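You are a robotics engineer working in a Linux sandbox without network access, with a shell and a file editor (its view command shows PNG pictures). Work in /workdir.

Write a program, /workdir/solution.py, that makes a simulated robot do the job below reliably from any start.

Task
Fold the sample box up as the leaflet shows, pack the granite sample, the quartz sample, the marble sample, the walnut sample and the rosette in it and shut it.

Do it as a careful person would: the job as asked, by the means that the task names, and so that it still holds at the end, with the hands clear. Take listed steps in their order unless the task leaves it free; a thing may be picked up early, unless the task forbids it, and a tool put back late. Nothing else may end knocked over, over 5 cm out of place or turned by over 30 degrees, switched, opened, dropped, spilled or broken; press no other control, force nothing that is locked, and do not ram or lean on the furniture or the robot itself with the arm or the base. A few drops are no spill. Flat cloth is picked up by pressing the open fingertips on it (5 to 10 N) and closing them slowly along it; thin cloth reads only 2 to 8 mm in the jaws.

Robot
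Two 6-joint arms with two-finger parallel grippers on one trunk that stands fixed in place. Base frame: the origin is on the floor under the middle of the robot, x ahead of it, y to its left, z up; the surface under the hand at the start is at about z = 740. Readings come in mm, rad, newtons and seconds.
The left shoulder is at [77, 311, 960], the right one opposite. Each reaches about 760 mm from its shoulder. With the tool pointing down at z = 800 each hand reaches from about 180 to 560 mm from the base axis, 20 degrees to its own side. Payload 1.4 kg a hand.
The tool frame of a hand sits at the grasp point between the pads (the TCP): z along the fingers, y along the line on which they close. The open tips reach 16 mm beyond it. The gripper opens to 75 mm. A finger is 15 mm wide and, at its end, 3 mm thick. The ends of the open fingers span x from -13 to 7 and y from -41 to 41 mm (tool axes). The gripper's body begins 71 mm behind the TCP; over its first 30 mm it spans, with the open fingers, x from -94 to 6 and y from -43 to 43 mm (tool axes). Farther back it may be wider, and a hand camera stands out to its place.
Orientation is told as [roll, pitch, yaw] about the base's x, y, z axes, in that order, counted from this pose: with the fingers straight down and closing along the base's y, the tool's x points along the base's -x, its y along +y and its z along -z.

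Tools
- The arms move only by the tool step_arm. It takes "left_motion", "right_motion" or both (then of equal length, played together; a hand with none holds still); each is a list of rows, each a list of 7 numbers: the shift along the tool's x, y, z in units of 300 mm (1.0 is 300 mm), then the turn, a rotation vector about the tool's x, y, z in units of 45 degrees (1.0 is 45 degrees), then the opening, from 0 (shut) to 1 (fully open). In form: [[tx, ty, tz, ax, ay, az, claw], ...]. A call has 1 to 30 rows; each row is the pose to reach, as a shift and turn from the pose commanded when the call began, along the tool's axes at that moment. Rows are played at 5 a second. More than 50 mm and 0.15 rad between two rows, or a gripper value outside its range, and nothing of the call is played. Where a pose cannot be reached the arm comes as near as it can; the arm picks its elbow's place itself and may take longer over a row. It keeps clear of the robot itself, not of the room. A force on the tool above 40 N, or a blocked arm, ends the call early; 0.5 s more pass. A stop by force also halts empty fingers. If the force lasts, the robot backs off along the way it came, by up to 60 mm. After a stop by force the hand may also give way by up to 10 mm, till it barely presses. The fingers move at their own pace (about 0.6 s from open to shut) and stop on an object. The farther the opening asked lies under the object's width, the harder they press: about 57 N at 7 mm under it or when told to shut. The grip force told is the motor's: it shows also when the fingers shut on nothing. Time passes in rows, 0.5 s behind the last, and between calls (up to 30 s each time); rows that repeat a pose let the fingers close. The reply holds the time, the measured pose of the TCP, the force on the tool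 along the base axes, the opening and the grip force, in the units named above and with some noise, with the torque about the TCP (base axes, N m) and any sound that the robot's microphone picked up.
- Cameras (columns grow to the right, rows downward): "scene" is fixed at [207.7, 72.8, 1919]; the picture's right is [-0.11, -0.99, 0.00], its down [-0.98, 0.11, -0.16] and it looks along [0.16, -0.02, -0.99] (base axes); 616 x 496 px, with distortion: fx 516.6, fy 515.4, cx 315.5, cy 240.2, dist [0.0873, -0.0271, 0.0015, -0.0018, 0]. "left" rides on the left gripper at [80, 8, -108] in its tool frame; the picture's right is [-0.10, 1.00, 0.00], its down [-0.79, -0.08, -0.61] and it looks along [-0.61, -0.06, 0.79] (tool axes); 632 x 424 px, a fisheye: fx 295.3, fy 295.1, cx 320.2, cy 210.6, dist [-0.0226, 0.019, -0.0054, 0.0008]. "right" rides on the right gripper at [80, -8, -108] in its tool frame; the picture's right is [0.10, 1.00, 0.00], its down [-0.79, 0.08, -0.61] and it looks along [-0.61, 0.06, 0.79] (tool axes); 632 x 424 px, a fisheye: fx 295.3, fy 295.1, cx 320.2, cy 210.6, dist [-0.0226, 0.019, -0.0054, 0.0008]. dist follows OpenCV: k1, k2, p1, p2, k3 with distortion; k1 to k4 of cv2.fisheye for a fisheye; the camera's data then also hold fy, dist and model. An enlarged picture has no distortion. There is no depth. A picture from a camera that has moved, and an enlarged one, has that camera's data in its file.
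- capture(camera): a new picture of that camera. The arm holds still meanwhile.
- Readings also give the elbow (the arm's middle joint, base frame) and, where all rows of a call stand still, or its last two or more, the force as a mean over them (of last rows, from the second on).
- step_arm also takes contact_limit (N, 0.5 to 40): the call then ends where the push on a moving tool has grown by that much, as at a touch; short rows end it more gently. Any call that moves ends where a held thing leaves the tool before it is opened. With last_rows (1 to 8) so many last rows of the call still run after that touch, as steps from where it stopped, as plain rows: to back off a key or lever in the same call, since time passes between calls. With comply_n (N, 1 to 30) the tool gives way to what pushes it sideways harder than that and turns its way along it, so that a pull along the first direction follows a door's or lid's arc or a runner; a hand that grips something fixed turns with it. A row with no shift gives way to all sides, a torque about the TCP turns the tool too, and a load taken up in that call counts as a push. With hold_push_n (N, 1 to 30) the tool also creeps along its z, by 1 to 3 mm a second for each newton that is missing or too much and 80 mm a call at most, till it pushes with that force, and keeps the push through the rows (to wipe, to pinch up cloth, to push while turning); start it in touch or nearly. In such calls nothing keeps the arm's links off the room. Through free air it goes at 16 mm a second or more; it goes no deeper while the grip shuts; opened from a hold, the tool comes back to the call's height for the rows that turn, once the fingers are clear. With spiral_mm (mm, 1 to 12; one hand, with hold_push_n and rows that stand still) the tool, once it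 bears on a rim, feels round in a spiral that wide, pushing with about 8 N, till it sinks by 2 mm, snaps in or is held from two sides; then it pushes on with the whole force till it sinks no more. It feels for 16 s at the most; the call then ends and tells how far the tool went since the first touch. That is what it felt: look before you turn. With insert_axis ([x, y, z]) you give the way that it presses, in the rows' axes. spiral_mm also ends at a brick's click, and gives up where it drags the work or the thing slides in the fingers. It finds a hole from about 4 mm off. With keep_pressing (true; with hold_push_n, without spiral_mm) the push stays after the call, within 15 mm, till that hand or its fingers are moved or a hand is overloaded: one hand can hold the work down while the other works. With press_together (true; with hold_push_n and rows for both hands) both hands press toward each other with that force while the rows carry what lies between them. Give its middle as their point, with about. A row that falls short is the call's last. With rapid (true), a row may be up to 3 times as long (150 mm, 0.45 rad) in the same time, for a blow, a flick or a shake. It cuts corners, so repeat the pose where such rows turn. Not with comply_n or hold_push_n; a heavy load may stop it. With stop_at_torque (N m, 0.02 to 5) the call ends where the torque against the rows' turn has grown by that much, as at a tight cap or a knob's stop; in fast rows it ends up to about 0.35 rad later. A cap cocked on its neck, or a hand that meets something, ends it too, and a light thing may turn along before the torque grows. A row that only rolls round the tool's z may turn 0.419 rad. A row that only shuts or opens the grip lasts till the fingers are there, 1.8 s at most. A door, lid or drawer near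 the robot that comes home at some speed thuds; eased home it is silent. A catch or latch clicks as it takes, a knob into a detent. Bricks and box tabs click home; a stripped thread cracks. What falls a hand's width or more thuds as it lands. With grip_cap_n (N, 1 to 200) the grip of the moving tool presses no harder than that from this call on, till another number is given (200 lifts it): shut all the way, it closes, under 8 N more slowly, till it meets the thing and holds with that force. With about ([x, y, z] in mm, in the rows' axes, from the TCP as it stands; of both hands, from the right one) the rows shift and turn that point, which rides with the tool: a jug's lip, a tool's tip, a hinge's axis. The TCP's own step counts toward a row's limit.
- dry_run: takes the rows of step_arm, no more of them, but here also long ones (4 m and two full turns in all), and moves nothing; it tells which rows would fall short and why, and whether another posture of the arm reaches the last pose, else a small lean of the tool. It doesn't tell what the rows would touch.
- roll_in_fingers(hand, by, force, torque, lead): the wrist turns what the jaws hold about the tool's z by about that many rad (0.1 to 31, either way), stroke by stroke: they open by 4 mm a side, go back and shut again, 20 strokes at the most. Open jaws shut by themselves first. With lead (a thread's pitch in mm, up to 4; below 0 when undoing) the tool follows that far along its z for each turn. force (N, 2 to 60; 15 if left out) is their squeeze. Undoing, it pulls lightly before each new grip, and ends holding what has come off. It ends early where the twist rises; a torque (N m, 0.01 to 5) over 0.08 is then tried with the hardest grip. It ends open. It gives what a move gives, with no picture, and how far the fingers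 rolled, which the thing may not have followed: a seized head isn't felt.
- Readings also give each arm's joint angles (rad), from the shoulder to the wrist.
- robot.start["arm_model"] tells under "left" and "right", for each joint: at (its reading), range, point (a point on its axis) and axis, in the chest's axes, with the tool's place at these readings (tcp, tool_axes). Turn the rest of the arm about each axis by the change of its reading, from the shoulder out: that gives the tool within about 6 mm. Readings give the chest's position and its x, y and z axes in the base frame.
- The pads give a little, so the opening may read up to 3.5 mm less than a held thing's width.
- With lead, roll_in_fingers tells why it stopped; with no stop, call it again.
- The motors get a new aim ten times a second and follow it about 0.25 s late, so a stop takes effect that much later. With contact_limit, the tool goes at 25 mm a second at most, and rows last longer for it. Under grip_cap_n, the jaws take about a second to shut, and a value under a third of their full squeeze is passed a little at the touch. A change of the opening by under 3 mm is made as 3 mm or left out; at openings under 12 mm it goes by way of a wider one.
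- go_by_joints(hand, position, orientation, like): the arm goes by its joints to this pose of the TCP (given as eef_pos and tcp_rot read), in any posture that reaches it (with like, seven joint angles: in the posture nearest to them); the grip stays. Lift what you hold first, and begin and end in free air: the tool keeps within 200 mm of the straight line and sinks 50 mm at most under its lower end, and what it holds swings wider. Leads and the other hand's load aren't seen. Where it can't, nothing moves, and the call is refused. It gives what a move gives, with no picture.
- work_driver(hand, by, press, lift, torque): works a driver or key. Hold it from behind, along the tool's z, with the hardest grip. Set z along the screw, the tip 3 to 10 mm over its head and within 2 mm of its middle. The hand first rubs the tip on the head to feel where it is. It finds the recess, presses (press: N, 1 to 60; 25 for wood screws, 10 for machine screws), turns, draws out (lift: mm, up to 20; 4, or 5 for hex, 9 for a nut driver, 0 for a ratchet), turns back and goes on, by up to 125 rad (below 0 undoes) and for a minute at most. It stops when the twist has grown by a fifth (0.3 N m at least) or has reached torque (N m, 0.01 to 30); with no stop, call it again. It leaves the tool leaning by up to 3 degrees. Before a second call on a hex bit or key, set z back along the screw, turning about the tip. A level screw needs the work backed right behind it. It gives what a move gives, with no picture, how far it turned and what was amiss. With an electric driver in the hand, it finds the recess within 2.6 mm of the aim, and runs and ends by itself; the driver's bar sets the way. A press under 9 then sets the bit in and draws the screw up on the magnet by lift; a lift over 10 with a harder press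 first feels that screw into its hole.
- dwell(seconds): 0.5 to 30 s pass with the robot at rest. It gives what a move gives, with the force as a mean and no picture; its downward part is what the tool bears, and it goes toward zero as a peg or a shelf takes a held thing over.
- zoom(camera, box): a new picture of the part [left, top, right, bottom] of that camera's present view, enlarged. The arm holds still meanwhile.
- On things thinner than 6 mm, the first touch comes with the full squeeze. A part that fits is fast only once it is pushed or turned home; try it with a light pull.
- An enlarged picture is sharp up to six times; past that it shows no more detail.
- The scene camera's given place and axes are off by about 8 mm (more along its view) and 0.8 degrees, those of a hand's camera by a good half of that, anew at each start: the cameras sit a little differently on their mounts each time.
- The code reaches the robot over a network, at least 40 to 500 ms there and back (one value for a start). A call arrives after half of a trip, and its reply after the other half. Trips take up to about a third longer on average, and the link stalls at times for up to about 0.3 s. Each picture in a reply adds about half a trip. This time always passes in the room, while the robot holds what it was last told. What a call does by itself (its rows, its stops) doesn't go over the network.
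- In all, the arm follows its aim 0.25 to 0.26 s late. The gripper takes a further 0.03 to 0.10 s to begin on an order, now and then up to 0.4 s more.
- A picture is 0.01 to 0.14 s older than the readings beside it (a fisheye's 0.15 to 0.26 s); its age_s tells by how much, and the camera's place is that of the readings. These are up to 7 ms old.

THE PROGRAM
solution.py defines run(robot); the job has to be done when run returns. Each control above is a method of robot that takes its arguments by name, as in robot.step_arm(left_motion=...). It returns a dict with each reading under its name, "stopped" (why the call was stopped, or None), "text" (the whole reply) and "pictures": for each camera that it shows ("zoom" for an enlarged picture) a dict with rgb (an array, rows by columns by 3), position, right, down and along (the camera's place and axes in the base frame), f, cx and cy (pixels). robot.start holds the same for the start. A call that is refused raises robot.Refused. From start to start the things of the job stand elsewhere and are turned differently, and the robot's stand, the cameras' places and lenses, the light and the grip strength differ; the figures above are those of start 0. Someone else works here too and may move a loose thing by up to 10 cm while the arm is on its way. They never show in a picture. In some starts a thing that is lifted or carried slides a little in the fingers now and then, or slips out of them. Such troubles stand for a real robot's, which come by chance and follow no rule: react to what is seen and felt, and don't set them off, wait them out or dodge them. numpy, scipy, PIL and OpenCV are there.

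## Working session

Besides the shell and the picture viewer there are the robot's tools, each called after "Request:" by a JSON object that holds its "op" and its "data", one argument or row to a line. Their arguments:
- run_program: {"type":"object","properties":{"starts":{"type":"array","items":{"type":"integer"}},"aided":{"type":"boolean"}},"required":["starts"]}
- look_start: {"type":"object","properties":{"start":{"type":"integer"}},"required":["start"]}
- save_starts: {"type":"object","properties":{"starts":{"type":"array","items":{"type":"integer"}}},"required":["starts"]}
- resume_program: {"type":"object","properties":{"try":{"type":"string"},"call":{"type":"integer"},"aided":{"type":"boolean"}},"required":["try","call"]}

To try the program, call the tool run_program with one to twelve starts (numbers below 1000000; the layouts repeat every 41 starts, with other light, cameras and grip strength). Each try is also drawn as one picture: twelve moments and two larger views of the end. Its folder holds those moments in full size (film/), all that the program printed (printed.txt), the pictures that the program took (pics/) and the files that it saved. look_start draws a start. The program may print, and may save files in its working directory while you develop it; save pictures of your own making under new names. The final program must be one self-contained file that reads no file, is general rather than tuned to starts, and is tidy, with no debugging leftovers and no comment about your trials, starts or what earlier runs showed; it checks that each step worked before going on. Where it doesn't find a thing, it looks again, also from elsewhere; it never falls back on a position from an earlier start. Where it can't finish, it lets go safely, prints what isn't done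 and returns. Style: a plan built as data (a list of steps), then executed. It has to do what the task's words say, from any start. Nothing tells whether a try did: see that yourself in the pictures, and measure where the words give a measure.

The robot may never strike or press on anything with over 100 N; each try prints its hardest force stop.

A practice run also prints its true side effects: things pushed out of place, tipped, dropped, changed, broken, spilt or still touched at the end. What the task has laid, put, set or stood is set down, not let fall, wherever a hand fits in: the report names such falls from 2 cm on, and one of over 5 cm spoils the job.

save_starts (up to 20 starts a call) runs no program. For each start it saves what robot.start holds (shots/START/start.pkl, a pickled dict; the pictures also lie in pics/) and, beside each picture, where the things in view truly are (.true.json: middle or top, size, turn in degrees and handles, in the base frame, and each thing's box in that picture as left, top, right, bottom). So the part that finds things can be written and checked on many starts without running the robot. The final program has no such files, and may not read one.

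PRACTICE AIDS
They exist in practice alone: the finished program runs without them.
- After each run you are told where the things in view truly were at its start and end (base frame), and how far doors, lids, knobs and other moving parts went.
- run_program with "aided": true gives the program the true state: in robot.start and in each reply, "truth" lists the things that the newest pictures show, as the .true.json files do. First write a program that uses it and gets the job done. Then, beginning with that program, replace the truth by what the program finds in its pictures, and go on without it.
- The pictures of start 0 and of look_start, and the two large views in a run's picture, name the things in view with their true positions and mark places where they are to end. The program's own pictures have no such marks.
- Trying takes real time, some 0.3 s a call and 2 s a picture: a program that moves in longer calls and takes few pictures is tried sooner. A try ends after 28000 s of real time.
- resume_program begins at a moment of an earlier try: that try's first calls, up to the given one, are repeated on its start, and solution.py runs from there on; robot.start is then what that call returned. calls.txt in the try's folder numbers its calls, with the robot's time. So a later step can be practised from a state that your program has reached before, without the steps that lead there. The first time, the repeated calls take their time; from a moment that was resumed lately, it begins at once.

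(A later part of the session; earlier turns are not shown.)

```bash
cd /workdir && cat src/c_box.py src/e_strokes.py
```

```text
# ----------------------------------------------------------------- the box
# Box frame: origin on the table under the middle of the floor, y toward the lid, z up.

CARD = 3.0
HALF_OUTLINE = [
    (36.5, -188.6), (37.7, -191.5), (68.9, -191.5), (70.7, -188.6), (90.7, -188.6), (94.2, -133.8), (97.6, -133.6),
    (97.4, -79.3), (100.2, -79.3), (100.2, -138), (135.8, -138), (145.8, -118), (146, -79.2), (147.8, -79.2),
    (147.8, 79.2), (146, 79.2), (145.8, 118), (135.8, 138), (100.2, 138), (100.2, 79.2), (97.2, 79.2), (97, 134),
    (93, 134), (92.9, 140), (100.8, 141.7), (110.7, 148.4), (119, 157.9), (127.9, 171.5), (135.3, 187.5),
    (135.3, 263.7), (93.2, 279.7), (93, 287), (87.7, 287), (75.7, 330)]


def mirrored(half):
    return np.array(half + [(-x, y) for x, y in half[::-1]], float)


OUTLINE = mirrored(HALF_OUTLINE)
SLOTS = [np.array([(s * 34.7, -77.4), (s * 34.7, -72.5), (s * 71.9, -72.5), (s * 71.9, -77.4)])[::s] for s in (1, -1)]


class Panel:
    """A panel as it lies in the flat blank: its parent, a point of its crease, the way out from there, its corners."""

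    def __init__(self, parent, crease, out, corners, spread=45.0, width=None):
        self.parent, self.crease, self.out = parent, vec(*crease, CARD / 2), vec(*out, 0)
        self.axis = np.cross(self.out, UP)
        corners = np.array(corners, float)
        area = (corners[:, 0] * np.roll(corners[:, 1], -1) - corners[:, 1] * np.roll(corners[:, 0], -1)).sum()
        self.corners = corners if area > 0 else corners[::-1]
        self.width = np.median(np.sort((self.corners - crease) @ out)[-2:]) if width is None else width
        self.grips = (-spread, 0, spread)

    def frame(self, along=0.0):
        """On the table under the crease: x outward, y along the crease."""
        return Pose(self.crease * (1, 1, 0) - along * self.axis, np.c_[self.out, -self.axis, UP])


PANELS = {
    "floor": Panel(None, (0, 0), (0, 1), mirrored([(96.5, -81.6), (96.5, 81.6)])),
    "front wall": Panel("floor", (0, -81.6), (0, -1), mirrored([(97.5, -132.6), (97.5, -81.6)])),
    "wall top": Panel("front wall", (0, -132.6), (0, -1), mirrored([(93.8, -139.5), (94.2, -132.6)])),
    "inner wall": Panel("wall top", (0, -139.5), (0, -1), mirrored(HALF_OUTLINE[:5] + [(93.8, -139.5)]), 15, 49.1),
    "back wall": Panel("floor", (0, 81.6), (0, 1), mirrored([(97.1, 81.6), (97.1, 132.6)])),
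    "lid": Panel("back wall", (0, 132.6), (0, 1), mirrored([(93, 132.6), (93, 285.7)])),
    "lid flap": Panel("lid", (0, 285.7), (0, 1), mirrored([(88, 285.7), (75.7, 330)]), 30)}
SIDES = {"right": 1, "left": -1}
for side, s in SIDES.items():
    PANELS[side + " side"] = Panel("floor", (s * 96.5, 0), (s, 0), [(s * x, y) for x, y in (
        (96.5, -78), (147.8, -78), (147.8, 78), (96.5, 78))])
    for end, e in (("front", -1), ("back", 1)):
        PANELS[f"{side} {end} ear"] = Panel(side + " side", (s * 123, e * 78), (0, e), [(s * x, e * y) for x, y in (
            (100.2, 78), (100.2, 138), (135.8, 138), (145.8, 118), (146, 78))])
    PANELS[side + " lid wing"] = Panel("lid", (s * 92.4, 225), (s, 0), [(s * x, y) for x, y in (
        [(92.4, 140)] + HALF_OUTLINE[24:30] + [(92.4, 280)])], 20)


def fold(angles):
    """Where each panel's flat coordinates get to with the creases at these angles (numbers or arrays)."""
    poses = {}
    for name, panel in PANELS.items():
        R = about(panel.axis, angles.get(name, 0.0))
        turn = Pose(panel.crease - R @ panel.crease, R)
        poses[name] = poses[panel.parent] @ turn if panel.parent else turn
    return poses


# ----------------------------------------------------------------- strokes
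# A stroke gives the waypoints of one hand in the frame of the box.

def upright(camera, lean=0.0, toward=0.0):
    """Tool axes with the fingers down and the camera toward azimuth `camera`; the top then leans toward `toward`."""
    return rz(toward) @ ry(lean) @ rz(camera - toward) @ np.diag([1.0, -1.0, -1.0])


def across(lean, side, tilt):
    """Tool axes for fingers that close across a crease. The top leans outward by `lean` and toward the camera,
    which is on `side`, by `tilt`."""
    return ry(lean) @ rx(-tilt * side) @ upright(90 * side)


def tool(at, R, point=TIP):
    """The pose that has `point` of the tool at `at`."""
    return Pose(at - R @ point, R)


def rim(width, angle, strip=0.0):
    """The lower edge of a panel's free rim in its crease's frame; a strip behind the crease turns half as far."""
    return vec(0, 0, CARD / 2) + ry(-angle) @ vec(width, 0, -CARD / 2) + (ry(-angle / 2) - np.eye(3)) @ vec(strip, 0, 0)


class Stroke:
    touches = ()      # the panels that it is meant to touch
    cost = 0.0        # how much less it is liked than the plainest of its kind
    farthest = 900.0  # how far from the shoulder the arm is firm enough for it

    def keys(self):
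        """The waypoints by which its room is judged; the first is where it begins."""
        raise NotImplementedError


class Flip(Stroke):
    """Starts a panel off the table: one fingertip pins the card behind the crease, the other grips the rim and
    the hand rolls over."""

    ROLL, PIN, SQUEEZE = 34.0, 24.0, 17
    farthest = 475.0

    def __init__(self, name, angles, along, side, tilt):
        self.frame, self.side, self.tilt = PANELS[name].frame(along), side, tilt
        self.pin = vec(-4, 0, CARD)
        self.span = rim(PANELS[name].width, max(angles[name], 0))[0] + 1
        self.touches, self.cost = (name,), abs(tilt) / 2 + abs(along) / 30

    @classmethod
    def kinds(cls, name, angles):
        return [cls(name, angles, a, s, t) for a in PANELS[name].grips for s in (1, -1) for t in (-15, 0, 15)]

    def at(self, roll, wider=0.0, shift=(0, 0, 0), pin=0.0, lift=0.0, **how):
        gap = self.span + wider
        inner, outer = vec(6 * np.sign(self.tilt), -self.side * (gap / 2 + 3), 16), vec(0, self.side * gap / 2, 16)
        pose = tool(self.pin + shift, across(3 - roll, self.side, self.tilt), inner)
        lift = lift * (ry(-roll) @ UP)
        return To(pose, gap if wider else None, [(-pin * UP - lift, inner), (lift, outer)], **how).placed(self.frame)

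    def land(self):
        return [self.at(0, 7, (-2, 0, 8)), self.at(0, 7, (-2, 0, -1), speed=50), self.at(0, 7, (-2, 0, -1), self.PIN - 3, -7, speed=100)]

    def gripped(self, width):
        """Takes in where the fingers found the rim; tells whether they did."""
        off = self.span - 1 - width
        self.pin[0] += np.clip(off, -6, 6)
        self.span -= np.clip(off, -6, 6)
        return abs(off) < 9

    def roll(self, start, end):
        return [self.at(a, pin=self.PIN, lift=6 * min(a / 24, 1)) for a in np.linspace(start, end, 3)[1:]]

    def leave(self, roll=ROLL):
        return [self.at(roll, 12, pin=8, rows=2), self.at(roll, 12, (0, 0, 2)), self.at(roll, 12, (0, 0, 50))]

    def keys(self):
        return [self.at(0, 7, (-2, 0, 65)), self.land()[-1], self.at(self.ROLL, 1, pin=self.PIN, lift=6), self.leave()[-1]]


class Bend(Stroke):
    """Forks the rim of a raised panel, pinches it and bends it well over, so that it springs back about upright."""

    TOP = 124.0

    def __init__(self, name, angles, along, side, tilt, lean):
        panel = PANELS[name]
        self.frame, self.width, self.side, self.tilt = panel.frame(along), panel.width, side, tilt
        self.rest, self.strip = max(angles[name], 13), 6.9 * (name == "inner wall")
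        self.lean = min(lean, 90 - self.rest)
        self.depth = min((rim(self.width, self.rest)[2] - 3 * sin(self.lean) - 0.5) / cos(self.lean) - 6 * abs(sin(tilt)), 24)
        self.touches = (name, *(n for n in PANELS if PANELS[n].parent == name))
        self.cost = abs(tilt) / 3 + abs(along) / 30 + abs(lean - 15) / 2

    @classmethod
    def kinds(cls, name, angles):
        return [cls(name, angles, a, s, t, lean) for a in PANELS[name].grips for s in (1, -1) for t in (-15, 0, 15) for lean in (15, 8)]

    def gap(self, angle):
        slant = max(90 - self.lean - angle, 0)
        return (self.depth * sin(slant) + CARD) / cos(slant)

    def at(self, angle, wider=0.0, shift=(0, 0, 0), press=0.0, **how):
        gap = min(self.gap(angle) + max(wider, 0), OPEN)
        place = rim(self.width, angle, self.strip * (angle > self.rest)) + shift
        pose = tool(place, across(min(self.lean, 90 - angle), self.side, self.tilt), vec(0, self.side * gap / 2, 16 - self.depth))
        return To(pose, gap + min(wider, 0), [(-press * UP, TIP)], **how).placed(self.frame)

    def fork(self):
        return [self.at(self.rest, 12, (8, 0, 30)), self.at(self.rest, 12, (5, 0, 0), speed=80), self.at(self.rest, rows=2)]

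    def bend(self):
        return ([self.at(a, -2) for a in np.linspace(self.rest, 90 - self.lean, 9)[1:]] + [self.at(90 - self.lean, -3)]
                + [self.at(a, -3, press=4) for a in np.linspace(90 - self.lean, self.TOP, 8)[1:]] + [To(rows=2)])

    def leave(self):
        return [self.at(a, -3) for a in (105, 90, 75)] + [self.at(75, 24, (8, 0, 0), rows=2), self.at(75, 24, (10, 0, 50))]

    def keys(self):
        return [self.at(self.rest, 12, (8, 0, 60)), self.fork()[1], self.at(90, -3), self.at(self.TOP, -3, press=4), self.leave()[-1]]


class Hold(Stroke):
    """The shut fingertips pressed on the floor of the box."""

    PRESS = 18.0

    def __init__(self, place, camera, lean, toward):
        self.place, self.R = vec(*place, CARD), upright(camera, lean, toward)
        self.corner = vec(6, 3, 16) * np.r_[-np.sign(np.round(self.R[2, :2], 2)), 1]
        self.cost = abs(lean - 20) / 4

    @classmethod
    def kinds(cls, places, toward):
        return [cls(p, c, lean, toward + t) for p in places for c in range(0, 360, 45) for lean, t in ((8, 0), (25, -40), (25, 0), (25, 40), (38, 0))]

    def at(self, height, press=0.0, **how):
        return To(tool(self.place + height * UP, self.R, self.corner), 0, [(-press * UP, self.corner)], **how)

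    def land(self):
        return [self.at(8), self.at(-1, speed=50), self.at(-1, self.PRESS, speed=100)]

    def leave(self):
        return [self.at(-1), self.at(85)]

    def keys(self):
        return [self.at(85), self.at(0, self.PRESS)]


class Twist(Stroke):
    """Pinches an ear from above and turns it round its crease."""

    TOP, WALL = 110.0, 80.0

    def __init__(self, name, angles, side, tilt):
        wall = PANELS[name].parent
        self.frame, self.side, self.tilt = PANELS[wall].frame(), side, tilt
        self.end = np.sign(PANELS[name].out[1] * PANELS[wall].out[0])
        self.rest, self.start = angles[wall], angles[name]
        self.touches, self.cost = (name, wall), abs(tilt) / 3

    @classmethod
    def kinds(cls, name, angles):
        return [cls(name, angles, s, t) for s in (1, -1) for t in (-15, 0, 15)]

    def at(self, angle, gap=0.0, out=0.0, wall=WALL, **how):
        radius = 32 if self.side != self.end else 42
        ear = turn_about((0, 0, CARD / 2), ry(90 - wall)) @ turn_about((0, self.end * 78, 0), rz(self.end * angle))
        pose = ear @ tool(vec(0, self.end * (78 + radius), 30 + out), across(0, self.side, self.tilt))
        return To(pose, gap, [], **how).placed(self.frame)

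    def fork(self):
        to_rest = Pose(self.frame.R @ (rim(45, self.rest) - rim(45, self.WALL)))
        return [self.at(self.start, 40, 60).placed(to_rest), self.at(self.start, 40, speed=100).placed(to_rest), self.at(self.start, 3, rows=3)]

    def turn(self):
        return ([self.at(a, speed=np.interp(a, (30, 80), (150, 50))) for a in np.linspace(self.start, self.TOP, 10)]
                + [self.at(self.TOP, rows=10)])

    def leave(self):
        wall = (self.WALL + self.rest) / 2
        return [self.at(90), self.at(75), self.at(75, 36, wall=wall, rows=3), self.at(75, 36, 60, wall=wall)]

    def keys(self):
        return self.fork()[:2] + [self.at(a) for a in (55, self.TOP)] + self.leave()[-1:]


class Raise(Stroke):
    """Pinches the standing inner wall and lifts the front wall by it."""

    TOP, DEPTH = 78.0, 22.0
    touches = ("front wall", "wall top", "inner wall")

    def __init__(self, angles, side, tilt):
        self.frame, self.side, self.tilt = PANELS["front wall"].frame(), side, tilt
        self.start, self.rest = angles["front wall"], angles["wall top"] + angles["inner wall"]
        self.cost = abs(tilt) / 3

    @classmethod
    def kinds(cls, angles):
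        return [cls(angles, s, t) for s in (1, -1) for t in (-15, 0, 15)]

    def at(self, angle, gap=0.0, out=0.0, lift=0.0, **how):
        slope = min(self.rest + angle, np.interp(angle, (0, self.TOP), (self.rest + 15, 105)))
        place = vec(0, 0, CARD / 2) + ry(-angle) @ vec(57.9, 0, 0) + ry(-slope) @ vec(49.1 - self.DEPTH + out, 0, 0)
        return To(tool(place, across(90 - slope, self.side, self.tilt)), gap, [(ry(-angle) @ UP * lift, TIP)], **how).placed(self.frame)

    def fork(self):
        return [self.at(self.start, 44, 60), self.at(self.start, 44, speed=100), self.at(self.start, 3, rows=3), self.at(self.start)]

    def lift(self):
        return [self.at(a, lift=2.5, speed=100) for a in np.linspace(self.start, self.TOP, 9)[1:]] + [self.at(self.TOP, lift=2.5, rows=10)]

    def leave(self):
        return [self.at(60), self.at(42), self.at(42, 40, rows=3), self.at(42, 40, 45)]

    def keys(self):
        return self.fork()[:2] + [self.at(35), self.at(self.TOP)] + self.leave()[-1:]


class Heave(Stroke):
    """Pinches a wing hard and swings the lid and the back wall up by it."""

    def __init__(self, wing, angles, top, camera, tilt, slant):
        name = wing + " lid wing"
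        self.sign, self.top, self.camera, self.tilt, self.slant = SIDES[wing], top, camera, tilt, slant
        self.rest, self.back, self.lid = angles[name], angles["back wall"], angles["lid"]
        self.frame = PANELS[name].frame(self.sign * np.interp(tilt, (20, 60), (-25, 5)))
        self.touches = ("back wall", "lid", "lid flap", "right lid wing", "left lid wing")
        self.cost = abs(tilt - 30) / 10 + abs(slant - 80) / 5

    @classmethod
    def kinds(cls, angles, top):
        grips = [(-1, 0), (-1, 20), (1, 15), (1, 30), (1, 45)] + [(1, 60)] * int(angles["back wall"] + angles["lid"] > 15)
        return [cls(w, angles, top, c, t, slant) for w in SIDES for c, t in grips for slant in (68, 80, 95)]

    def at(self, back, lid, gap=0.0, out=0.0, pull=0.0, **how):
        R = across(90 - self.slant, self.sign * self.camera, self.tilt * self.camera)
        place = vec(0, 0, CARD / 2) + ry(-(self.rest if gap else self.slant)) @ vec(17, 0, 0)
        flat = self.frame @ tool(place - out * R[:, 2], R)
        hinge = flat.inv() @ vec(92 * self.sign, 132.6, 1.5)
        pose = fold({"back wall": back, "lid": lid})["lid"] @ flat
        return To(pose, gap, [(rx(back) @ UP * pull, hinge)], **how)

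    def fork(self):
        start = self.back, self.lid
        return [self.at(*start, 40, 55), self.at(*start, 40, speed=100), self.at(*start, 3, rows=3), self.at(*start)]

    def lift(self):
        way = np.linspace((self.back, self.lid), (self.top, -3), 8)[1:]
        return [self.at(b, lid, pull=np.interp(b - self.back, (0, 20, 70), (0, 2, 3)), speed=120) for b, lid in way] + [To(rows=2)]

    def leave(self):
        rest = 0.69 * (self.top - 19)
        return [self.at(rest + 15, -3, pull=1), self.at(rest, -3), self.at(rest, -3, 40, rows=3), self.at(rest, -3, 40, 55)]

    def keys(self):
        return self.fork()[:2] + [self.at(a, -3) for a in (self.top - 30, self.top)] + self.leave()[-1:]


class Pinch(Stroke):
    """Pinches a standing panel from above, to hold the box, to carry it or to set the panel upright."""

    def __init__(self, name, angles, along, side, tilt, lean=0.0):
        self.frame, self.side, self.tilt, self.lean = PANELS[name].frame(along), side, tilt, lean
        self.rest, self.height = angles[name], PANELS[name].width - 25
        self.touches = (name, *(n for n in PANELS if PANELS[n].parent == name))
        self.cost = abs(tilt) / 3 + abs(along) / 30 + abs(lean) / 5

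    @classmethod
    def kinds(cls, name, angles, leans=(0,)):
        return [cls(name, angles, a, s, t, lean) for a in PANELS[name].grips for s in (1, -1) for t in (-15, 0, 15, 30) for lean in leans]

    def at(self, angle=None, gap=0.0, out=0.0, press=0.0, **how):
        angle = self.rest if angle is None else angle
        R = across(90 - (angle + max(angle, 80)) / 2 + self.lean, self.side, self.tilt)
        place = vec(0, 0, CARD / 2 + out) + ry(-angle) @ vec(self.height + 16, 0, 0)
        return To(tool(place, R, vec(0, 0, 0)), gap, [(-press * UP, TIP)], **how).placed(self.frame)

    def land(self, press=0.0):
        return [self.at(None, 44, speed=100), self.at(None, 6, rows=3), self.at(), self.at(press=press, rows=2)]

    def leave(self, angle=None):
        return [self.at(angle, rows=2), self.at(angle, 44, rows=3), self.at(angle, 44, 60)]

    def keys(self):
        return [self.at(None, 44, 60), self.at(None, 44), self.at()]


class Right(Pinch):
    """Pinches a side and sets it upright."""

    TOP = 95.0

    def keys(self):
        return super().keys() + [self.at(self.TOP, press=10)]


class Roll(Stroke):
    """One finger stands the front wall up and backs it; the other rolls the inner wall down over the ears.
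    The palm then presses the tabs into their slots."""

    touches = ("front wall", "wall top", "inner wall", "right front ear", "left front ear", "right side", "left side")
    WALL_TOP = vec(0, -77, 56)

    def __init__(self, angles, side, along):
        self.side, self.along, self.rest = side, along, min(angles["front wall"], 60)
        self.cost = abs(along) / 10

    @classmethod
    def kinds(cls, angles):
        return [cls(angles, s, a) for s in (1, -1) for a in (-25, 0, 25)]

    def at(self, y, z, lean, gap, back=(0, 0), lead=(0, 0), shut=False, speed=80, **how):
        """The backing pad's tip is at (y, z); `back` and `lead` are the two fingers' forces."""
        tips = [vec(0, k * self.side * gap / 2, 16) for k in (1, -1)]
        pose = tool(vec(self.along, y, z), rz(-90) @ across(lean, self.side, 0), tips[0])
        return To(pose, 0 if shut else gap, [(vec(0, *f), tip) for f, tip in zip((back, lead), tips)], speed, **how)

    def behind(self, angle, clear=0.0, out=0.0, push=0.0, gap=OPEN, **how):
        along, normal = vec(-cos(angle), sin(angle)), vec(sin(angle), cos(angle))
        return self.at(*(vec(-81.6, 1.5) + (42 + out) * along - (1.5 + clear) * normal), 42, gap, push * normal, **how)

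    def land(self):
        return [self.behind(self.rest, 5, 75), self.behind(self.rest, 14, 25, speed=150), self.behind(self.rest, 12)]

    def stand(self):
        return ([self.behind(a, push=np.interp(a - self.rest, (0, 25), (0, 4))) for a in np.linspace(self.rest, 90, 6)]
                + [self.behind(90, push=4, gap=56, rows=3)])

    def beak(self):
        return [self.at(-84, 44, 65, 60, (4, 0), rows=2), self.at(-84, 44, 65, 23, (4, 0), rows=4), self.clamp(7)]

    def clamp(self, push):
        return self.at(-84, 44, 65, 23, (push, -2 - push / 2), (0, -13 - push / 3), rows=4)

    def roll(self):
        return [self.at(-83, z, lean, gap, back, (0, -down), rows=3) for z, lean, gap, back, down in (
            (25, 60, 40, (6, -3), 3), (21, 52, 36, (5, -5), 6), (22, 42, 28, (4, -5), 12))]

    def squeeze(self):
        return [self.at(-83, z, lean, gap, (0, -5), (0, -down), True, rows=3) for z, lean, gap, down in (
            (24, 32, 24, 16), (26, 22, 19, 20), (28, 12, 14, 22), (30, 2, 10, 22))]

    def palm(self, height, press=0.0, gap=None, **how):
        corner = vec(-94, 0, -71)
        place = self.WALL_TOP + vec(-58 * self.side, 0, height)
        return To(tool(place, rz(-90) @ across(0, self.side, -25), corner), gap, [(-press * UP, corner)], **how)

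    def leave(self):
        return [self.palm(0), self.palm(4, gap=34, rows=3), self.palm(70)]

    def keys(self):
        return self.land()[::2] + [self.clamp(13)] + self.squeeze()[-1:] + [self.palm(0, 30, 12), self.palm(70, gap=34)]


def lid_point(back, opening, along, depth=0.0):
    """A point `along` the lid from its hinge and `depth` under it; `opening` is the lid's slope above the rim."""
    return (vec(0, 81.6, 1.5) + 51 * vec(0, cos(back), sin(back)) + along * vec(0, -cos(opening), sin(opening))
            - depth * vec(0, sin(opening), cos(opening)))


class Tuck(Stroke):
    """Shut fingertips press a wing inward and lead the lid down by it."""

    WAY = [(62, 85), (72, 68), (82, 58), (88, 52), (90, 45), (90, 38), (90, 30)]
    ALONG, DEPTH, PUSH = 45.0, 24.0, 5.5

    def __init__(self, wing, angles, camera, lean, turn):
        self.sign, self.rest = SIDES[wing], angles[wing + " lid wing"]
        self.start = angles["back wall"], 180 - angles["back wall"] - angles["lid"]
        toward = 90 - self.sign * (90 - turn)
        self.R = upright(toward + camera, lean, toward)
        self.touches = (wing + " lid wing", wing + " side")
        self.cost = abs(lean - 38) / 4 + abs(turn) / 10 + (abs(camera) != 90) * 3

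    @classmethod
    def kinds(cls, wing, angles):
        return [cls(wing, angles, c, lean, t) for c in (90, -90) for lean in (38, 48) for t in (-25, 0, 25)]

    def at(self, back, opening, wing, clear=0.0, height=0.0, push=0.0, pull=0.0, **how):
        place = lid_point(back, opening, self.ALONG, self.DEPTH * sin(wing)) + height * UP
        place[0] = self.sign * (96.4 + self.DEPTH * cos(wing) + clear)
        return To(tool(place, self.R), 0, [(vec(-self.sign * push, -pull, 0), TIP)], **how)

    def land(self):
        return [self.at(*self.start, self.rest, 20), self.at(*self.start, self.rest, 2, speed=80), self.at(*self.start, 110, push=self.PUSH, speed=60)]

    def lower(self):
        return [self.at(b, a, 110, push=self.PUSH, pull=np.interp(b, (self.start[0], 90), (0, 1.3)), speed=60)
                for b, a in self.WAY if a < self.start[1]]

    def leave(self):
        return [self.at(*self.WAY[-1], 90, 5, 5, pull=1), self.at(*self.WAY[-1], 90, 25, 20), self.at(*self.WAY[-1], 90, 50, 70)]

    def keys(self):
        return [self.at(*self.start, self.rest, 45, 50)] + self.land()[:1] + self.lower()[-1:] + self.leave()[-1:]
```

```bash
cd /workdir && cat src/d_view.py src/dev.py
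```

```text
# ----------------------------------------------------------------- cameras

class View:
    """A picture with its lens and the place of its camera."""

    def __init__(self, picture, pose=None):
        self.rgb = np.asarray(picture["rgb"])
        self.pose = camera_pose(picture) if pose is None else pose
        self.focal = vec(picture["f"], picture.get("fy", picture["f"]))
        self.centre = vec(picture["cx"], picture["cy"])
        self.model, self.dist = picture.get("model"), picture.get("dist")

    def project(self, points, pose=None):
        c = (pose or self.pose).inv() @ points
        x, y, z, k = c[..., 0], c[..., 1], c[..., 2], self.dist
        if self.model == "fisheye":
            r = np.hypot(x, y) + 1e-9
            a = np.arctan2(r, z)
            s = a * (1 + a ** 2 * (k[0] + a ** 2 * (k[1] + a ** 2 * (k[2] + a ** 2 * k[3])))) / r
            u, v = np.where(a < 1.06, x * s, -9), y * s
        else:
            z = np.maximum(z, 1e-3)
            u, v = np.clip(x / z, -1.5, 1.5), np.clip(y / z, -1.5, 1.5)
            if self.model == "radial":
                r2 = u * u + v * v
                s = 1 + r2 * (k[0] + r2 * (k[1] + r2 * k[4]))
                u, v = u * s + 2 * k[2] * u * v + k[3] * (r2 + 2 * u * u), v * s + k[2] * (r2 + 2 * v * v) + 2 * k[3] * u * v
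        return np.stack([u, v], -1) * self.focal + self.centre


def sample(image, uv, outside=0):
    """Bilinear values of an image at pixel places of any shape."""
    uv = np.asarray(uv, np.float32)
    flat = uv.reshape(1, -1, 2) if uv.ndim != 3 else uv
    out = cv2.remap(image, flat, None, cv2.INTER_LINEAR, borderMode=cv2.BORDER_CONSTANT, borderValue=outside)
    return out.reshape(uv.shape[:-1] + image.shape[2:])


# --------------------------------------------------------------- the blank

def edge_points(polygons, step=5.0, shortest=8.0):
    """Points along the sides of anticlockwise polygons, with their outward normals."""
    points, normals = [], []
    for polygon in polygons:
        for a, b in zip(polygon, np.roll(polygon, -1, 0)):
            length = np.linalg.norm(b - a)
            if length >= shortest:
                n = max(1, int((length - 4) / step))
                d = (b - a) / length
                points.append(a + np.outer(2 + (np.arange(n) + 0.5) / n * (length - 4), d))
                normals.append(np.tile([d[1], -d[0]], (n, 1)))
    return np.concatenate(points), np.concatenate(normals)


def dark_mask(view):
    """Where the picture shows the black grippers (or anything else as dark)."""
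    value = cv2.GaussianBlur(view.rgb.max(2), (0, 0), 1)
    mask = cv2.morphologyEx((value < 0.45 * np.percentile(value, 90)).astype(np.uint8), cv2.MORPH_OPEN, np.ones((5, 5)))
    return cv2.dilate(mask, np.ones((9, 9))).astype(np.float32)


def find_edges(image, blocked, uv, normal, reach):
    """The steepest fall of brightness along each normal: its distance and whether there is one."""
    blur = max(0.7, reach / 12)
    steps = np.arange(-reach - 1, reach + 1.01, 0.5)
    line = uv[:, None] + steps[None, :, None] * normal[:, None]
    value = sample(cv2.GaussianBlur(image, (0, 0), blur), line)
    bad = sample(blocked, line, 1) > 0.01
    fall = np.where(bad[:, 1:-1], 0, value[:, :-2] - value[:, 2:])
    i = np.clip(fall.argmax(1), 1, fall.shape[1] - 2)
    a, b, c = (fall[np.arange(len(i)), i + k] for k in (-1, 0, 1))
    distance = steps[1:-1][i] + 0.5 * np.clip(0.5 * (a - c) / (a - 2 * b + c - 1e-6), -1, 1)
    return distance, (b > 5.6 / blur) & (a > 0) & (c > 0) & ~bad[:, len(steps) // 2]


def fit_blank(view, blank, reaches=(30, 20, 12, 8, 5, 3, 3)):
    """The camera's pose relative to the flat blank, its information matrix and the count of agreeing edge points."""
    flat, normals = edge_points([OUTLINE] + SLOTS)
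    slit = (np.abs(np.abs(flat[:, 0]) - 98.5) < 2.5) & (np.abs(flat[:, 1]) < 139) & (np.abs(normals[:, 0]) > 0.9)
    narrow = slit | ((np.abs(flat[:, 1] + 75) < 4) & (np.abs(flat[:, 0]) < 73))
    points = np.c_[flat, np.full(len(flat), CARD)]
    normals = np.c_[normals, np.zeros(len(flat))]
    blue, blocked = view.rgb[..., 2].astype(np.float32), dark_mask(view)
    camera = blank.inv() @ view.pose
    for reach in reaches:
        uv = view.project(points, camera)
        along = unit(view.project(points + np.cross(UP, normals), camera) - uv + 1e-9)
        n = np.c_[along[:, 1], -along[:, 0]]
        n *= np.sign(((view.project(points + normals, camera) - uv) * n).sum(1))[:, None]
        distance, found = find_edges(blue, blocked, uv, n, reach)
        found &= ~narrow | (reach <= 4)
        J = np.stack([((view.project(points, nudge(camera, e)) - uv) * n).sum(1) / e.sum()
                      for e in np.diag([0.1] * 3 + [1e-3] * 3)], 1)
        J[~found] = 0
        x = np.zeros(6)
        for k in range(8):
            weight = found / (1 + ((distance - J @ x) / max(0.4, reach / 4 / (1 + k / 3))) ** 2) ** 2
            H = (J.T * weight) @ J + np.diag([1e-3] * 3 + [1e2] * 3)
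            x = np.linalg.solve(H, (J.T * weight) @ distance)
        camera = nudge(camera, x)
    return camera, H, int((weight > 0.5).sum())


# ------------------------------------------------------------- calibration

def calibrate(arms, shots, blank):
    """Fits joint offsets, camera mounts and the blank's pose to shots (hand, q, camera in the blank, information)."""
    fixed = []
    for hand, q, seen, H in shots:
        spread = 0.3 ** 2 * np.linalg.inv(H) + np.diag([0.5 ** 2] * 3 + [np.radians(0.12) ** 2] * 3)
        fixed.append((q + SAG * weight_torques(hand, q), np.linalg.cholesky(np.linalg.inv(spread)).T))
    prior = np.r_[np.tile(np.r_[[0.8, 0.6, 0.6, 1.5, 1.5, 1.5], [4.0] * 3, np.radians([0.5] * 3)], 2), 50, 50, 0.3, 0.3]

    def unpack(x):
        x = x * prior
        mounts = {h: nudge(arms[h].mount_told, x[12 * i + 6:12 * i + 12]) for i, h in enumerate(HANDS)}
        return {h: x[12 * i:12 * i + 6] for i, h in enumerate(HANDS)}, mounts, nudge(blank, [*x[24:27], 0, 0, x[27]])

    def misses(x):
        offsets, mounts, place = unpack(x)
        out = []
        for (hand, _, seen, _), (q, weight) in zip(shots, fixed):
            d = (place @ seen).inv() @ tool_at(hand, q + offsets[hand]) @ mounts[hand]
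            out.append(weight @ np.r_[d.p, log_rot(d.R)])
        return np.r_[np.concatenate(out), x]

    best = least_squares(misses, np.zeros(28), loss="soft_l1", f_scale=2.0, max_nfev=12)
    offsets, mounts, place = unpack(best.x)
    for h in HANDS:
        arms[h].offset, arms[h].mount = offsets[h], mounts[h]
    return place, np.linalg.norm(best.fun[:-28].reshape(-1, 6), axis=1)


# ---- development helpers
import pickle, os, time
np.set_printoptions(precision=1, suppress=True, linewidth=200)
SHORT = {'right side': 'RS', 'left side': 'LS', 'right front ear': 'RFE', 'left front ear': 'LFE', 'right back ear': 'RBE', 'left back ear': 'LBE',
         'front wall': 'FW', 'wall top': 'WT', 'inner wall': 'IW', 'back wall': 'BW', 'lid': 'LID', 'lid flap': 'FLAP', 'right lid wing': 'RW', 'left lid wing': 'LW'}
def truth_box(reply):
    for t in reply.get('truth', []):
        if t['name'] == 'sample box':
            return Pose([*t['centre'][:2], TABLE_Z], rz(t['yaw']))
def truth_line(reply):
    o = []
    for t in reply.get('truth', []):
        n = t['name'][11:]
        if t['name'] == 'sample box': o.insert(0, 'box %s y%d t%s' % ([int(c) for c in t['centre']], t['yaw'], t['tilt']))
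        elif n in SHORT and abs(t['now']) > 0.6: o.append('%s=%.0f' % (SHORT[n], t['now']))
    return ' '.join(o)
class Counter:
    def __init__(self, robot, n=0):
        self._r, self.n, self.start, self.Refused = robot, n, robot.start, robot.Refused
    def __getattr__(self, name):
        def call(**kw):
            try:
                r = getattr(self._r, name)(**kw)
            finally:
                self.n += 1
            self.last = r
            odd = [l for l in r['text'].split('\n') if name in ('step_arm', 'go_by_joints', 'dwell') and not l.startswith(('time_s', 'left_', 'right_', 'chest ')) and 'joints allow a turn' not in l and 'stops so far' not in l]
            if odd or r['stopped']: print('  <%d %s: %s | %s>' % (self.n, name, r['stopped'], ' / '.join(odd)[:400]))
            return r
        return call
class _P(pickle.Pickler):
    def persistent_id(self, o):
        if isinstance(o, Counter): return 'robot'
        if (isinstance(o, type) or callable(o)) and globals().get(getattr(o, '__name__', '')) is o and getattr(o, '__module__', '') == __name__: return o.__name__
def save_state(robot, note, *things):
    _P(open('state_%d.pkl' % robot.n, 'wb')).dump(things)
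    print('[state %d] %s' % (robot.n, note))
def load_state(robot, run, call):
    robot = Counter(robot, call)
    class U(pickle.Unpickler):
        def persistent_load(self, i): return robot if i == 'robot' else globals()[i]
    return (robot,) + U(open('/workdir/runs/%s/state_%d.pkl' % (run, call), 'rb')).load()
def snap(body, note='', size=400, at=(0, 0, 20)):
    v, B = body.scene, body.B
    u = v.project(B @ vec(*at)); w = size * v.focal[0] / np.linalg.norm(B.p - v.pose.p) / 2
    r = body.robot.zoom(camera='scene', box=[float(np.clip(c, 0, m)) for c, m in zip((u[0] - w, u[1] - w * .8, u[0] + w, u[1] + w * .8), (616, 496, 616, 496))])
    print('#%d %s: %s' % (body.robot.n, note, truth_line(r)))
    use_truth(body, r)
    return r
def use_truth(body, r):
    T = {t['name']: t for t in r['truth']}
    body.now = getattr(body, 'now', {})
    body.now.update({n[11:]: t['now'] for n, t in T.items() if 'now' in t})
    if 'sample box' not in T: return
    a, b = [(0, 0)], [T['sample box']['centre'][:2]]
    for n in ('right side', 'left side', 'front wall', 'back wall'):
        if 'sample box ' + n in T: a.append(PANELS[n].crease[:2]); b.append(T['sample box ' + n]['pivot'][:2])
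    a, b = np.array(a, float), np.array(b, float)
    yaw = T['sample box']['yaw']
    if len(a) >= 4:
        za, zb = (a - a.mean(0)) @ (1, 1j), (b - b.mean(0)) @ (1, 1j)
        yaw = yaw + 0.7 * wrap(np.degrees(np.angle((zb * za.conj()).sum())) - yaw)
    p = b.mean(0) - rz(yaw)[:2, :2] @ a.mean(0)
    body.B = getattr(body, 'fix', Pose()) @ on_table(p[0], p[1], yaw)
def tip(body, F, h, point=(0, 0, 16)):
    a = body.arms[h]
    return '%s tip %s goal %s F %s w %.1f g %.0f' % (h[0], F.inv() @ (a.pose @ point), F.inv() @ (a.goal @ point), F.R.T @ a.force, a.width, a.grip)
PARK = {'left': Pose((230, 470, 960), TOOL_DOWN), 'right': Pose((230, -470, 960), TOOL_DOWN)}
def travel(body, hand, goal, gap=None, height=870):
    arm = body.arms[hand]
    lifted = lambda P: arm.solve(P.shifted(UP * max(0, height - P.p[2])))
    stop = body.move({hand: body.swing(hand, [lifted(arm.goal), lifted(goal), arm.solve(goal)], gap) + [To(rows=1)]}, rapid=True)
    arm.sync()
    return stop
def park(body, *hands):
    for h in hands or HANDS: travel(body, h, PARK[h])
def dev_calibrate(body, blank):
    shots = []
    park(body)
    for h in HANDS:
        arm = body.arms[h]
        c = blank.p
        az = np.degrees(np.arctan2(c[1] - SHOULDER[h][1], c[0] - 60))
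        for roll, pitch, spin, dist in ((0, -5, 0, 300), (-25, -10, 30, 230), (25, -20, 80, 260), (-20, 10, 95, 300), (0, -30, 0, 280), (25, -10, -30, 230), (20, 10, -95, 300), (-25, -20, -80, 260)):
            R = rz(az) @ rx(roll) @ ry(pitch) @ rz(spin) @ TOOL_DOWN
            best = None
            for k in range(8):
                d = R @ unit([-0.45, 0, 0.89])
                cam = c - d * dist - rz(az) @ vec(20 * k, 0, 0)
                P = Pose(cam - R @ vec(80, 0, -108), R)
                P.p[2] = max(P.p[2], 830)
                if joint_room(arm.solve(P)) > 3: best = P; break
            if best is None: continue
            travel(body, h, best); body.wait(0.5)
            seen, H, n = fit_blank(log_look(body, h, 'cal'), blank)
            if n > 60: shots.append((h, arm.q.copy(), seen, H))
        park(body, h)
    place, miss = calibrate(body.arms, shots, blank)
    print('cal', len(shots), miss, place.p, place.yaw(), [a.offset for a in body.arms.values()])
    return place
def log_look(body, h, note=''):
    v = body.look(h); r = body.robot.last; a = body.arms[h]
    if note != 'cal':
        use_truth(body, r); print('#%d %s %s: %s' % (body.robot.n, h, note, truth_line(r)))
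    pickle.dump(dict(picture=r['pictures'][h], pose=(v.pose.p, v.pose.R), q=a.q, width=a.width, hand=h, note=note, truth=r['truth'], now=dict(getattr(body, 'now', {})),
                     B=(body.B.p, body.B.R), tools={k: (b.pose.p, b.pose.R, b.width) for k, b in body.arms.items()}), open('look_%03d.pkl' % body.robot.n, 'wb'))
    return v
def hzoom(body, h, point=(0, 0, 16), w=150, note=''):
    a = body.arms[h]
    c = a.mount.inv() @ vec(*point); r = np.hypot(c[0], c[1]); u = vec(320.2, 210.6) + 295.3 * np.arctan2(r, c[2]) * c[:2] / r
    r = body.robot.zoom(camera=h, box=[float(np.clip(c, 0, m)) for c, m in zip((u[0] - w, u[1] - w * .67, u[0] + w, u[1] + w * .67), (632, 424, 632, 424))])
    print('#%d %s: %s' % (body.robot.n, note, truth_line(r))); use_truth(body, r)
def room_of(h, frame, keys):
    b, j = balls(h, frame @ Pose.stack([k.pose for k in keys]))
    return np.minimum(j * 2, (outside(b, *CHEST) - BALL_RADII).min(-1)).min(-1), b
def choose(options, other=None):
    """options: (cost, hand, frame, keys, thing)"""
    scored = []
    for cost, h, frame, keys, thing in options:
        r, b = room_of(h, frame, keys)
        if other is not None: r = min(r, apart(b[:, None], other).min() / 2)
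        scored.append((min(r, 25) - cost, r, h, thing, b))
    best = max(scored, key=lambda s: s[0])
    print('chose', best[2], best[3] if isinstance(best[3], tuple) else '', 'room %.0f' % best[1])
    return best[2:]
def hold(body, h, places, toward, other=None, press=18):
    holds = [(abs(l - 25) / 5 + abs(t) / 10, Hold(p, c, l, toward + t), (p, c, l, t)) for p in places for c in range(0, 360, 30) for l in (10, 25, 35) for t in (-30, 0, 30)]
    holds = {k[2]: k for k in holds}
    _, k, b = choose([(c, h, body.B, H.keys(), k) for c, H, k in holds.values()], other)
    H = holds[k][1]
    travel(body, h, body.B @ H.at(80).pose, 0)
    body.move({h: H.land(press)}, body.B, grip_cap_n=200)
    return H
def flip(body, name, width, hands=HANDS, alongs=(-45, 0, 45), behind=4.0, steps=(0, 17, 34), enough=13):
    for attempt in range(4):
        rest = max(body.now[name], 0)
        if rest >= enough: return True
        h, (along, side, tilt), _ = choose([(abs(t) / 2 + abs(a) / 30, h, body.B @ PANELS[name].frame(a), Flip(width, s, t, rest, behind).keys(), (a, s, t)) for h in hands for a in alongs for s in (1, -1) for t in (-15, 0, 15)])
        f, arm = Flip(width, side, tilt, rest, behind), body.arms[h]
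        if norm(body.arms[OTHER[h]].goal.p - PARK[OTHER[h]].p) > 30: park(body, OTHER[h])
        if not attempt:
            travel(body, h, body.B @ PANELS[name].frame(along) @ f.land()[0].pose.shifted(40 * UP), f.land()[0].gap)
            log_look(body, h, 'hover')
        H = body.B @ PANELS[name].frame(along)
        body.move({h: f.land()}, H, grip_cap_n=200)
        body.move({h: [To(gap=0)]}, grip_cap_n=f.SQUEEZE)
        off = f.span - 1 - arm.width
        print('set', tip(body, H, h), 'off %.1f' % off)
        f.pin[0] += np.clip(off, -6, 6); f.span -= np.clip(off, -6, 6)
        for k, (a, b) in enumerate(zip(steps, steps[1:])):
            body.move({h: f.roll(a, b)}, H, grip_cap_n=f.SQUEEZE + (k + 1) % 2)
            print('   ', b, tip(body, H, h), 'give', GIVE * joint_torques(h, arm.q, arm.push))
        body.move({h: f.leave()}, H, grip_cap_n=200)
        log_look(body, h, 'flipped')
    return body.now[name] >= enough
def bend(body, name, width, hands=HANDS, alongs=(-45, 0, 45), holds=(), shots=True, strip=0.0):
    rest = body.now[name]
    h, (along, side, tilt, lean), _ = choose([(abs(t) / 3 + abs(a) / 30 + abs(l - 15) / 2, h, body.B @ PANELS[name].frame(a), Bend(width, s, t, rest, l, strip).keys(), (a, s, t, l)) for h in hands for a in alongs for s in (1, -1) for t in (-15, 0, 15, 30) for l in (15, 8)])
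    f, arm = Bend(width, side, tilt, rest, lean, strip), body.arms[h]
    if norm(body.arms[OTHER[h]].goal.p - PARK[OTHER[h]].p) > 30: park(body, OTHER[h])
    H = body.B @ PANELS[name].frame(along)
    travel(body, h, H @ f.fork()[0].pose, f.fork()[0].gap, 820)
    body.move({h: f.fork() + f.bend() + [To(rows=2)]}, H, grip_cap_n=200)
    print('over', tip(body, H, h))
    if shots: hzoom(body, h, note='over')
    for t in holds: body.wait(t)
    body.move({h: f.leave()}, H)
    log_look(body, h, 'bent')
def carry(body, goal, names=('right side', 'left side'), hands=HANDS):
    B = body.B
    opts = []
    for name in names:
        rest = body.now[name]
        if rest < 40: continue
        for h in hands:
            for a in (-45, 0, 45):
                for s in (1, -1):
                    for t in (-15, 0, 15, 30):
                        for l in (20, 0, -15):
                            f = Bend(51.3, s, t, rest, l); F = PANELS[name].frame(a)
                            ks = [k.placed(b @ F) for b in (B, B.towards(goal, 0.5), goal) for k in (f.at(90 - f.lean), f.at(90 - f.lean, 0, (0, 0, 40)))]
                            opts.append((abs(t) / 3 + abs(a) / 30 + abs(l - 20) / 6, h, Pose(), ks, (name, a, s, t, l)))
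    h, (name, a, s, t, l), _ = choose(opts)
    if norm(body.arms[OTHER[h]].goal.p - PARK[OTHER[h]].p) > 30: park(body, OTHER[h])
    f = Bend(51.3, s, t, body.now[name], l); F = PANELS[name].frame(a); g = 90 - f.lean
    travel(body, h, B @ F @ f.fork()[0].pose, f.fork()[0].gap + 12, 820)
    way = [k.placed(B @ F) for k in f.fork() + [f.at(g, -2, rows=2), f.at(g, -3)]]
    way += [f.at(g, -3, (0, 0, 2)).placed(B.towards(goal, k / 4) @ F) for k in range(5)]
    way += [k.placed(goal @ F) for k in (f.at(g, -3, rows=2), f.at(f.rest, rows=4), f.at(f.rest, 24, (8, 0, 0), rows=2), f.at(f.rest, 24, (8, 0, 45)))]
    body.move({h: way}, grip_cap_n=200)
    log_look(body, h, 'carried'); print('  box', body.B.p, body.B.yaw(), 'wanted', goal.p, goal.yaw())
def twist(body, side, end, hands=HANDS):
    name = side + ' side'; F = body.B @ PANELS[name].frame(); e = SIDES[side] * (1 if end == 'back' else -1); rest = body.now[name]
    h, (s, t, w), _ = choose([(abs(t) / 3 + abs(w - 80) / 5, h, F, Twist(e, s, t, w, rest).keys(), (s, t, w)) for h in hands for s in (1, -1) for t in (-15, 0, 15) for w in (70, 80, 90)])
    if norm(body.arms[OTHER[h]].goal.p - PARK[OTHER[h]].p) > 30: park(body, OTHER[h])
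    f = Twist(e, s, t, w, rest)
    travel(body, h, F @ f.fork()[0].pose, 40, 840)
    log_look(body, h, 'hover')
    body.move({h: f.fork() + f.turn()}, F, grip_cap_n=200)
    hzoom(body, h, note='twisted')
    body.move({h: f.leave()}, F)
    log_look(body, h, side + ' ' + end + ' ear')
def pinches(body, names, hands=HANDS, angle=None):
    out = []
    for name in names:
        rest = body.now[name]
        for h in hands:
            for a in (-50, 0, 50):
                for s in (1, -1):
                    for t in (-15, 0, 15, 30):
                        p = Pinch(s, t, rest, angle or max(rest, 80), 3.4 * (name == 'front wall'))
                        out.append((abs(t) / 3 + abs(a) / 30, h, PANELS[name].frame(a), p))
    return out
def grab(body, names, hands=HANDS, other=None, press=15, angle=None):
    h, (F, p), _ = choose([(c, h, body.B @ F, p.keys(), [F, p]) for c, h, F, p in pinches(body, names, hands, angle)], other)
    F = body.B @ F
    travel(body, h, F @ p.land()[0].pose, 40, 860)
    body.move({h: p.land(press)}, F, grip_cap_n=200)
    print('grab', tip(body, F, h))
    return lambda: body.move({h: p.leave()}, F)
def carry2(body, goal, names):
    B = body.B
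    h, (F, p), _ = choose([(c, h, Pose(), [k.placed(b @ F) for b in (B, B.towards(goal, 0.5), goal) for k in p.keys()], [F, p]) for c, h, F, p in pinches(body, names)])
    if norm(body.arms[OTHER[h]].goal.p - PARK[OTHER[h]].p) > 30: park(body, OTHER[h])
    travel(body, h, B @ F @ p.land()[0].pose, 40, 860)
    way = [k.placed(B @ F) for k in p.land()] + [p.at(height=2).placed(B.towards(goal, k / 6) @ F) for k in range(7)] + [k.placed(goal @ F) for k in [p.at(rows=3)] + p.leave()]
    body.move({h: way}, grip_cap_n=200)
    log_look(body, h, 'carried'); print('  box', body.B.p, body.B.yaw(), 'wanted', goal.p, goal.yaw())
def twist2(body, side, end, holders):
    name = side + ' side'; F = body.B @ PANELS[name].frame(); e = SIDES[side] * (1 if end == 'back' else -1); rest = body.now[name]
    h, (s, t, w), b = choose([(abs(t) / 3, h, F, Twist(e, s, t, w, rest).keys(), (s, t, w)) for h in HANDS for s in (1, -1) for t in (-15, 0, 15) for w in (max(rest, 80),)])
    park(body, h)
    H = hold(body, OTHER[h], [(x, y) for x in (-40, 0, 40) for y in (-30, 0)], -90, b); B0 = body.B
    free = lambda: body.move({OTHER[h]: H.leave()}, B0)
    f = Twist(e, s, t, w, rest); F = body.B @ PANELS[name].frame()
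    travel(body, h, F @ f.fork()[0].pose, 40, 860)
    log_look(body, h, 'hover')
    body.move({h: f.fork() + f.turn()}, F, grip_cap_n=200)
    body.wait(3)
    hzoom(body, h, note='twisted')
    body.move({h: f.leave()}, F)
    log_look(body, h, side + ' ' + end + ' ear')
    free(); park(body)
def heave(body, top):
    B = body.B; back, lid = body.now.get('back wall', 0), body.now.get('lid', 0)
    opts = [(abs(t - 30) / 10, h, B, Heave(w, c, t, top, body.now[w + ' lid wing'], back, lid).keys(), (w, c, t)) for h in HANDS for w in SIDES for c, t in ((1, 15), (1, 30), (1, 45), (-1, 0), (-1, 20)) + ((1, 60),) * (back > 15)]
    h, (w, c, t), b = choose(opts)
    H = hold(body, OTHER[h], [(x, y) for x in (-50, 0, 50) for y in (-35, 0)], -90, b)
    f = Heave(w, c, t, top, body.now[w + ' lid wing'], back, lid)
    travel(body, h, B @ f.fork()[0].pose, 34, 900)
    log_look(body, h, 'hover')
    body.move({h: f.fork() + f.lift()}, B, grip_cap_n=200)
    print(tip(body, B, h)); snap(body, 'lifted', 500); log_look(body, OTHER[h])
    body.move({h: f.leave()}, B)
    log_look(body, h, 'heaved')
    body.move({OTHER[h]: H.leave()}, B)
    park(body); snap(body, 'rest', 500)
```

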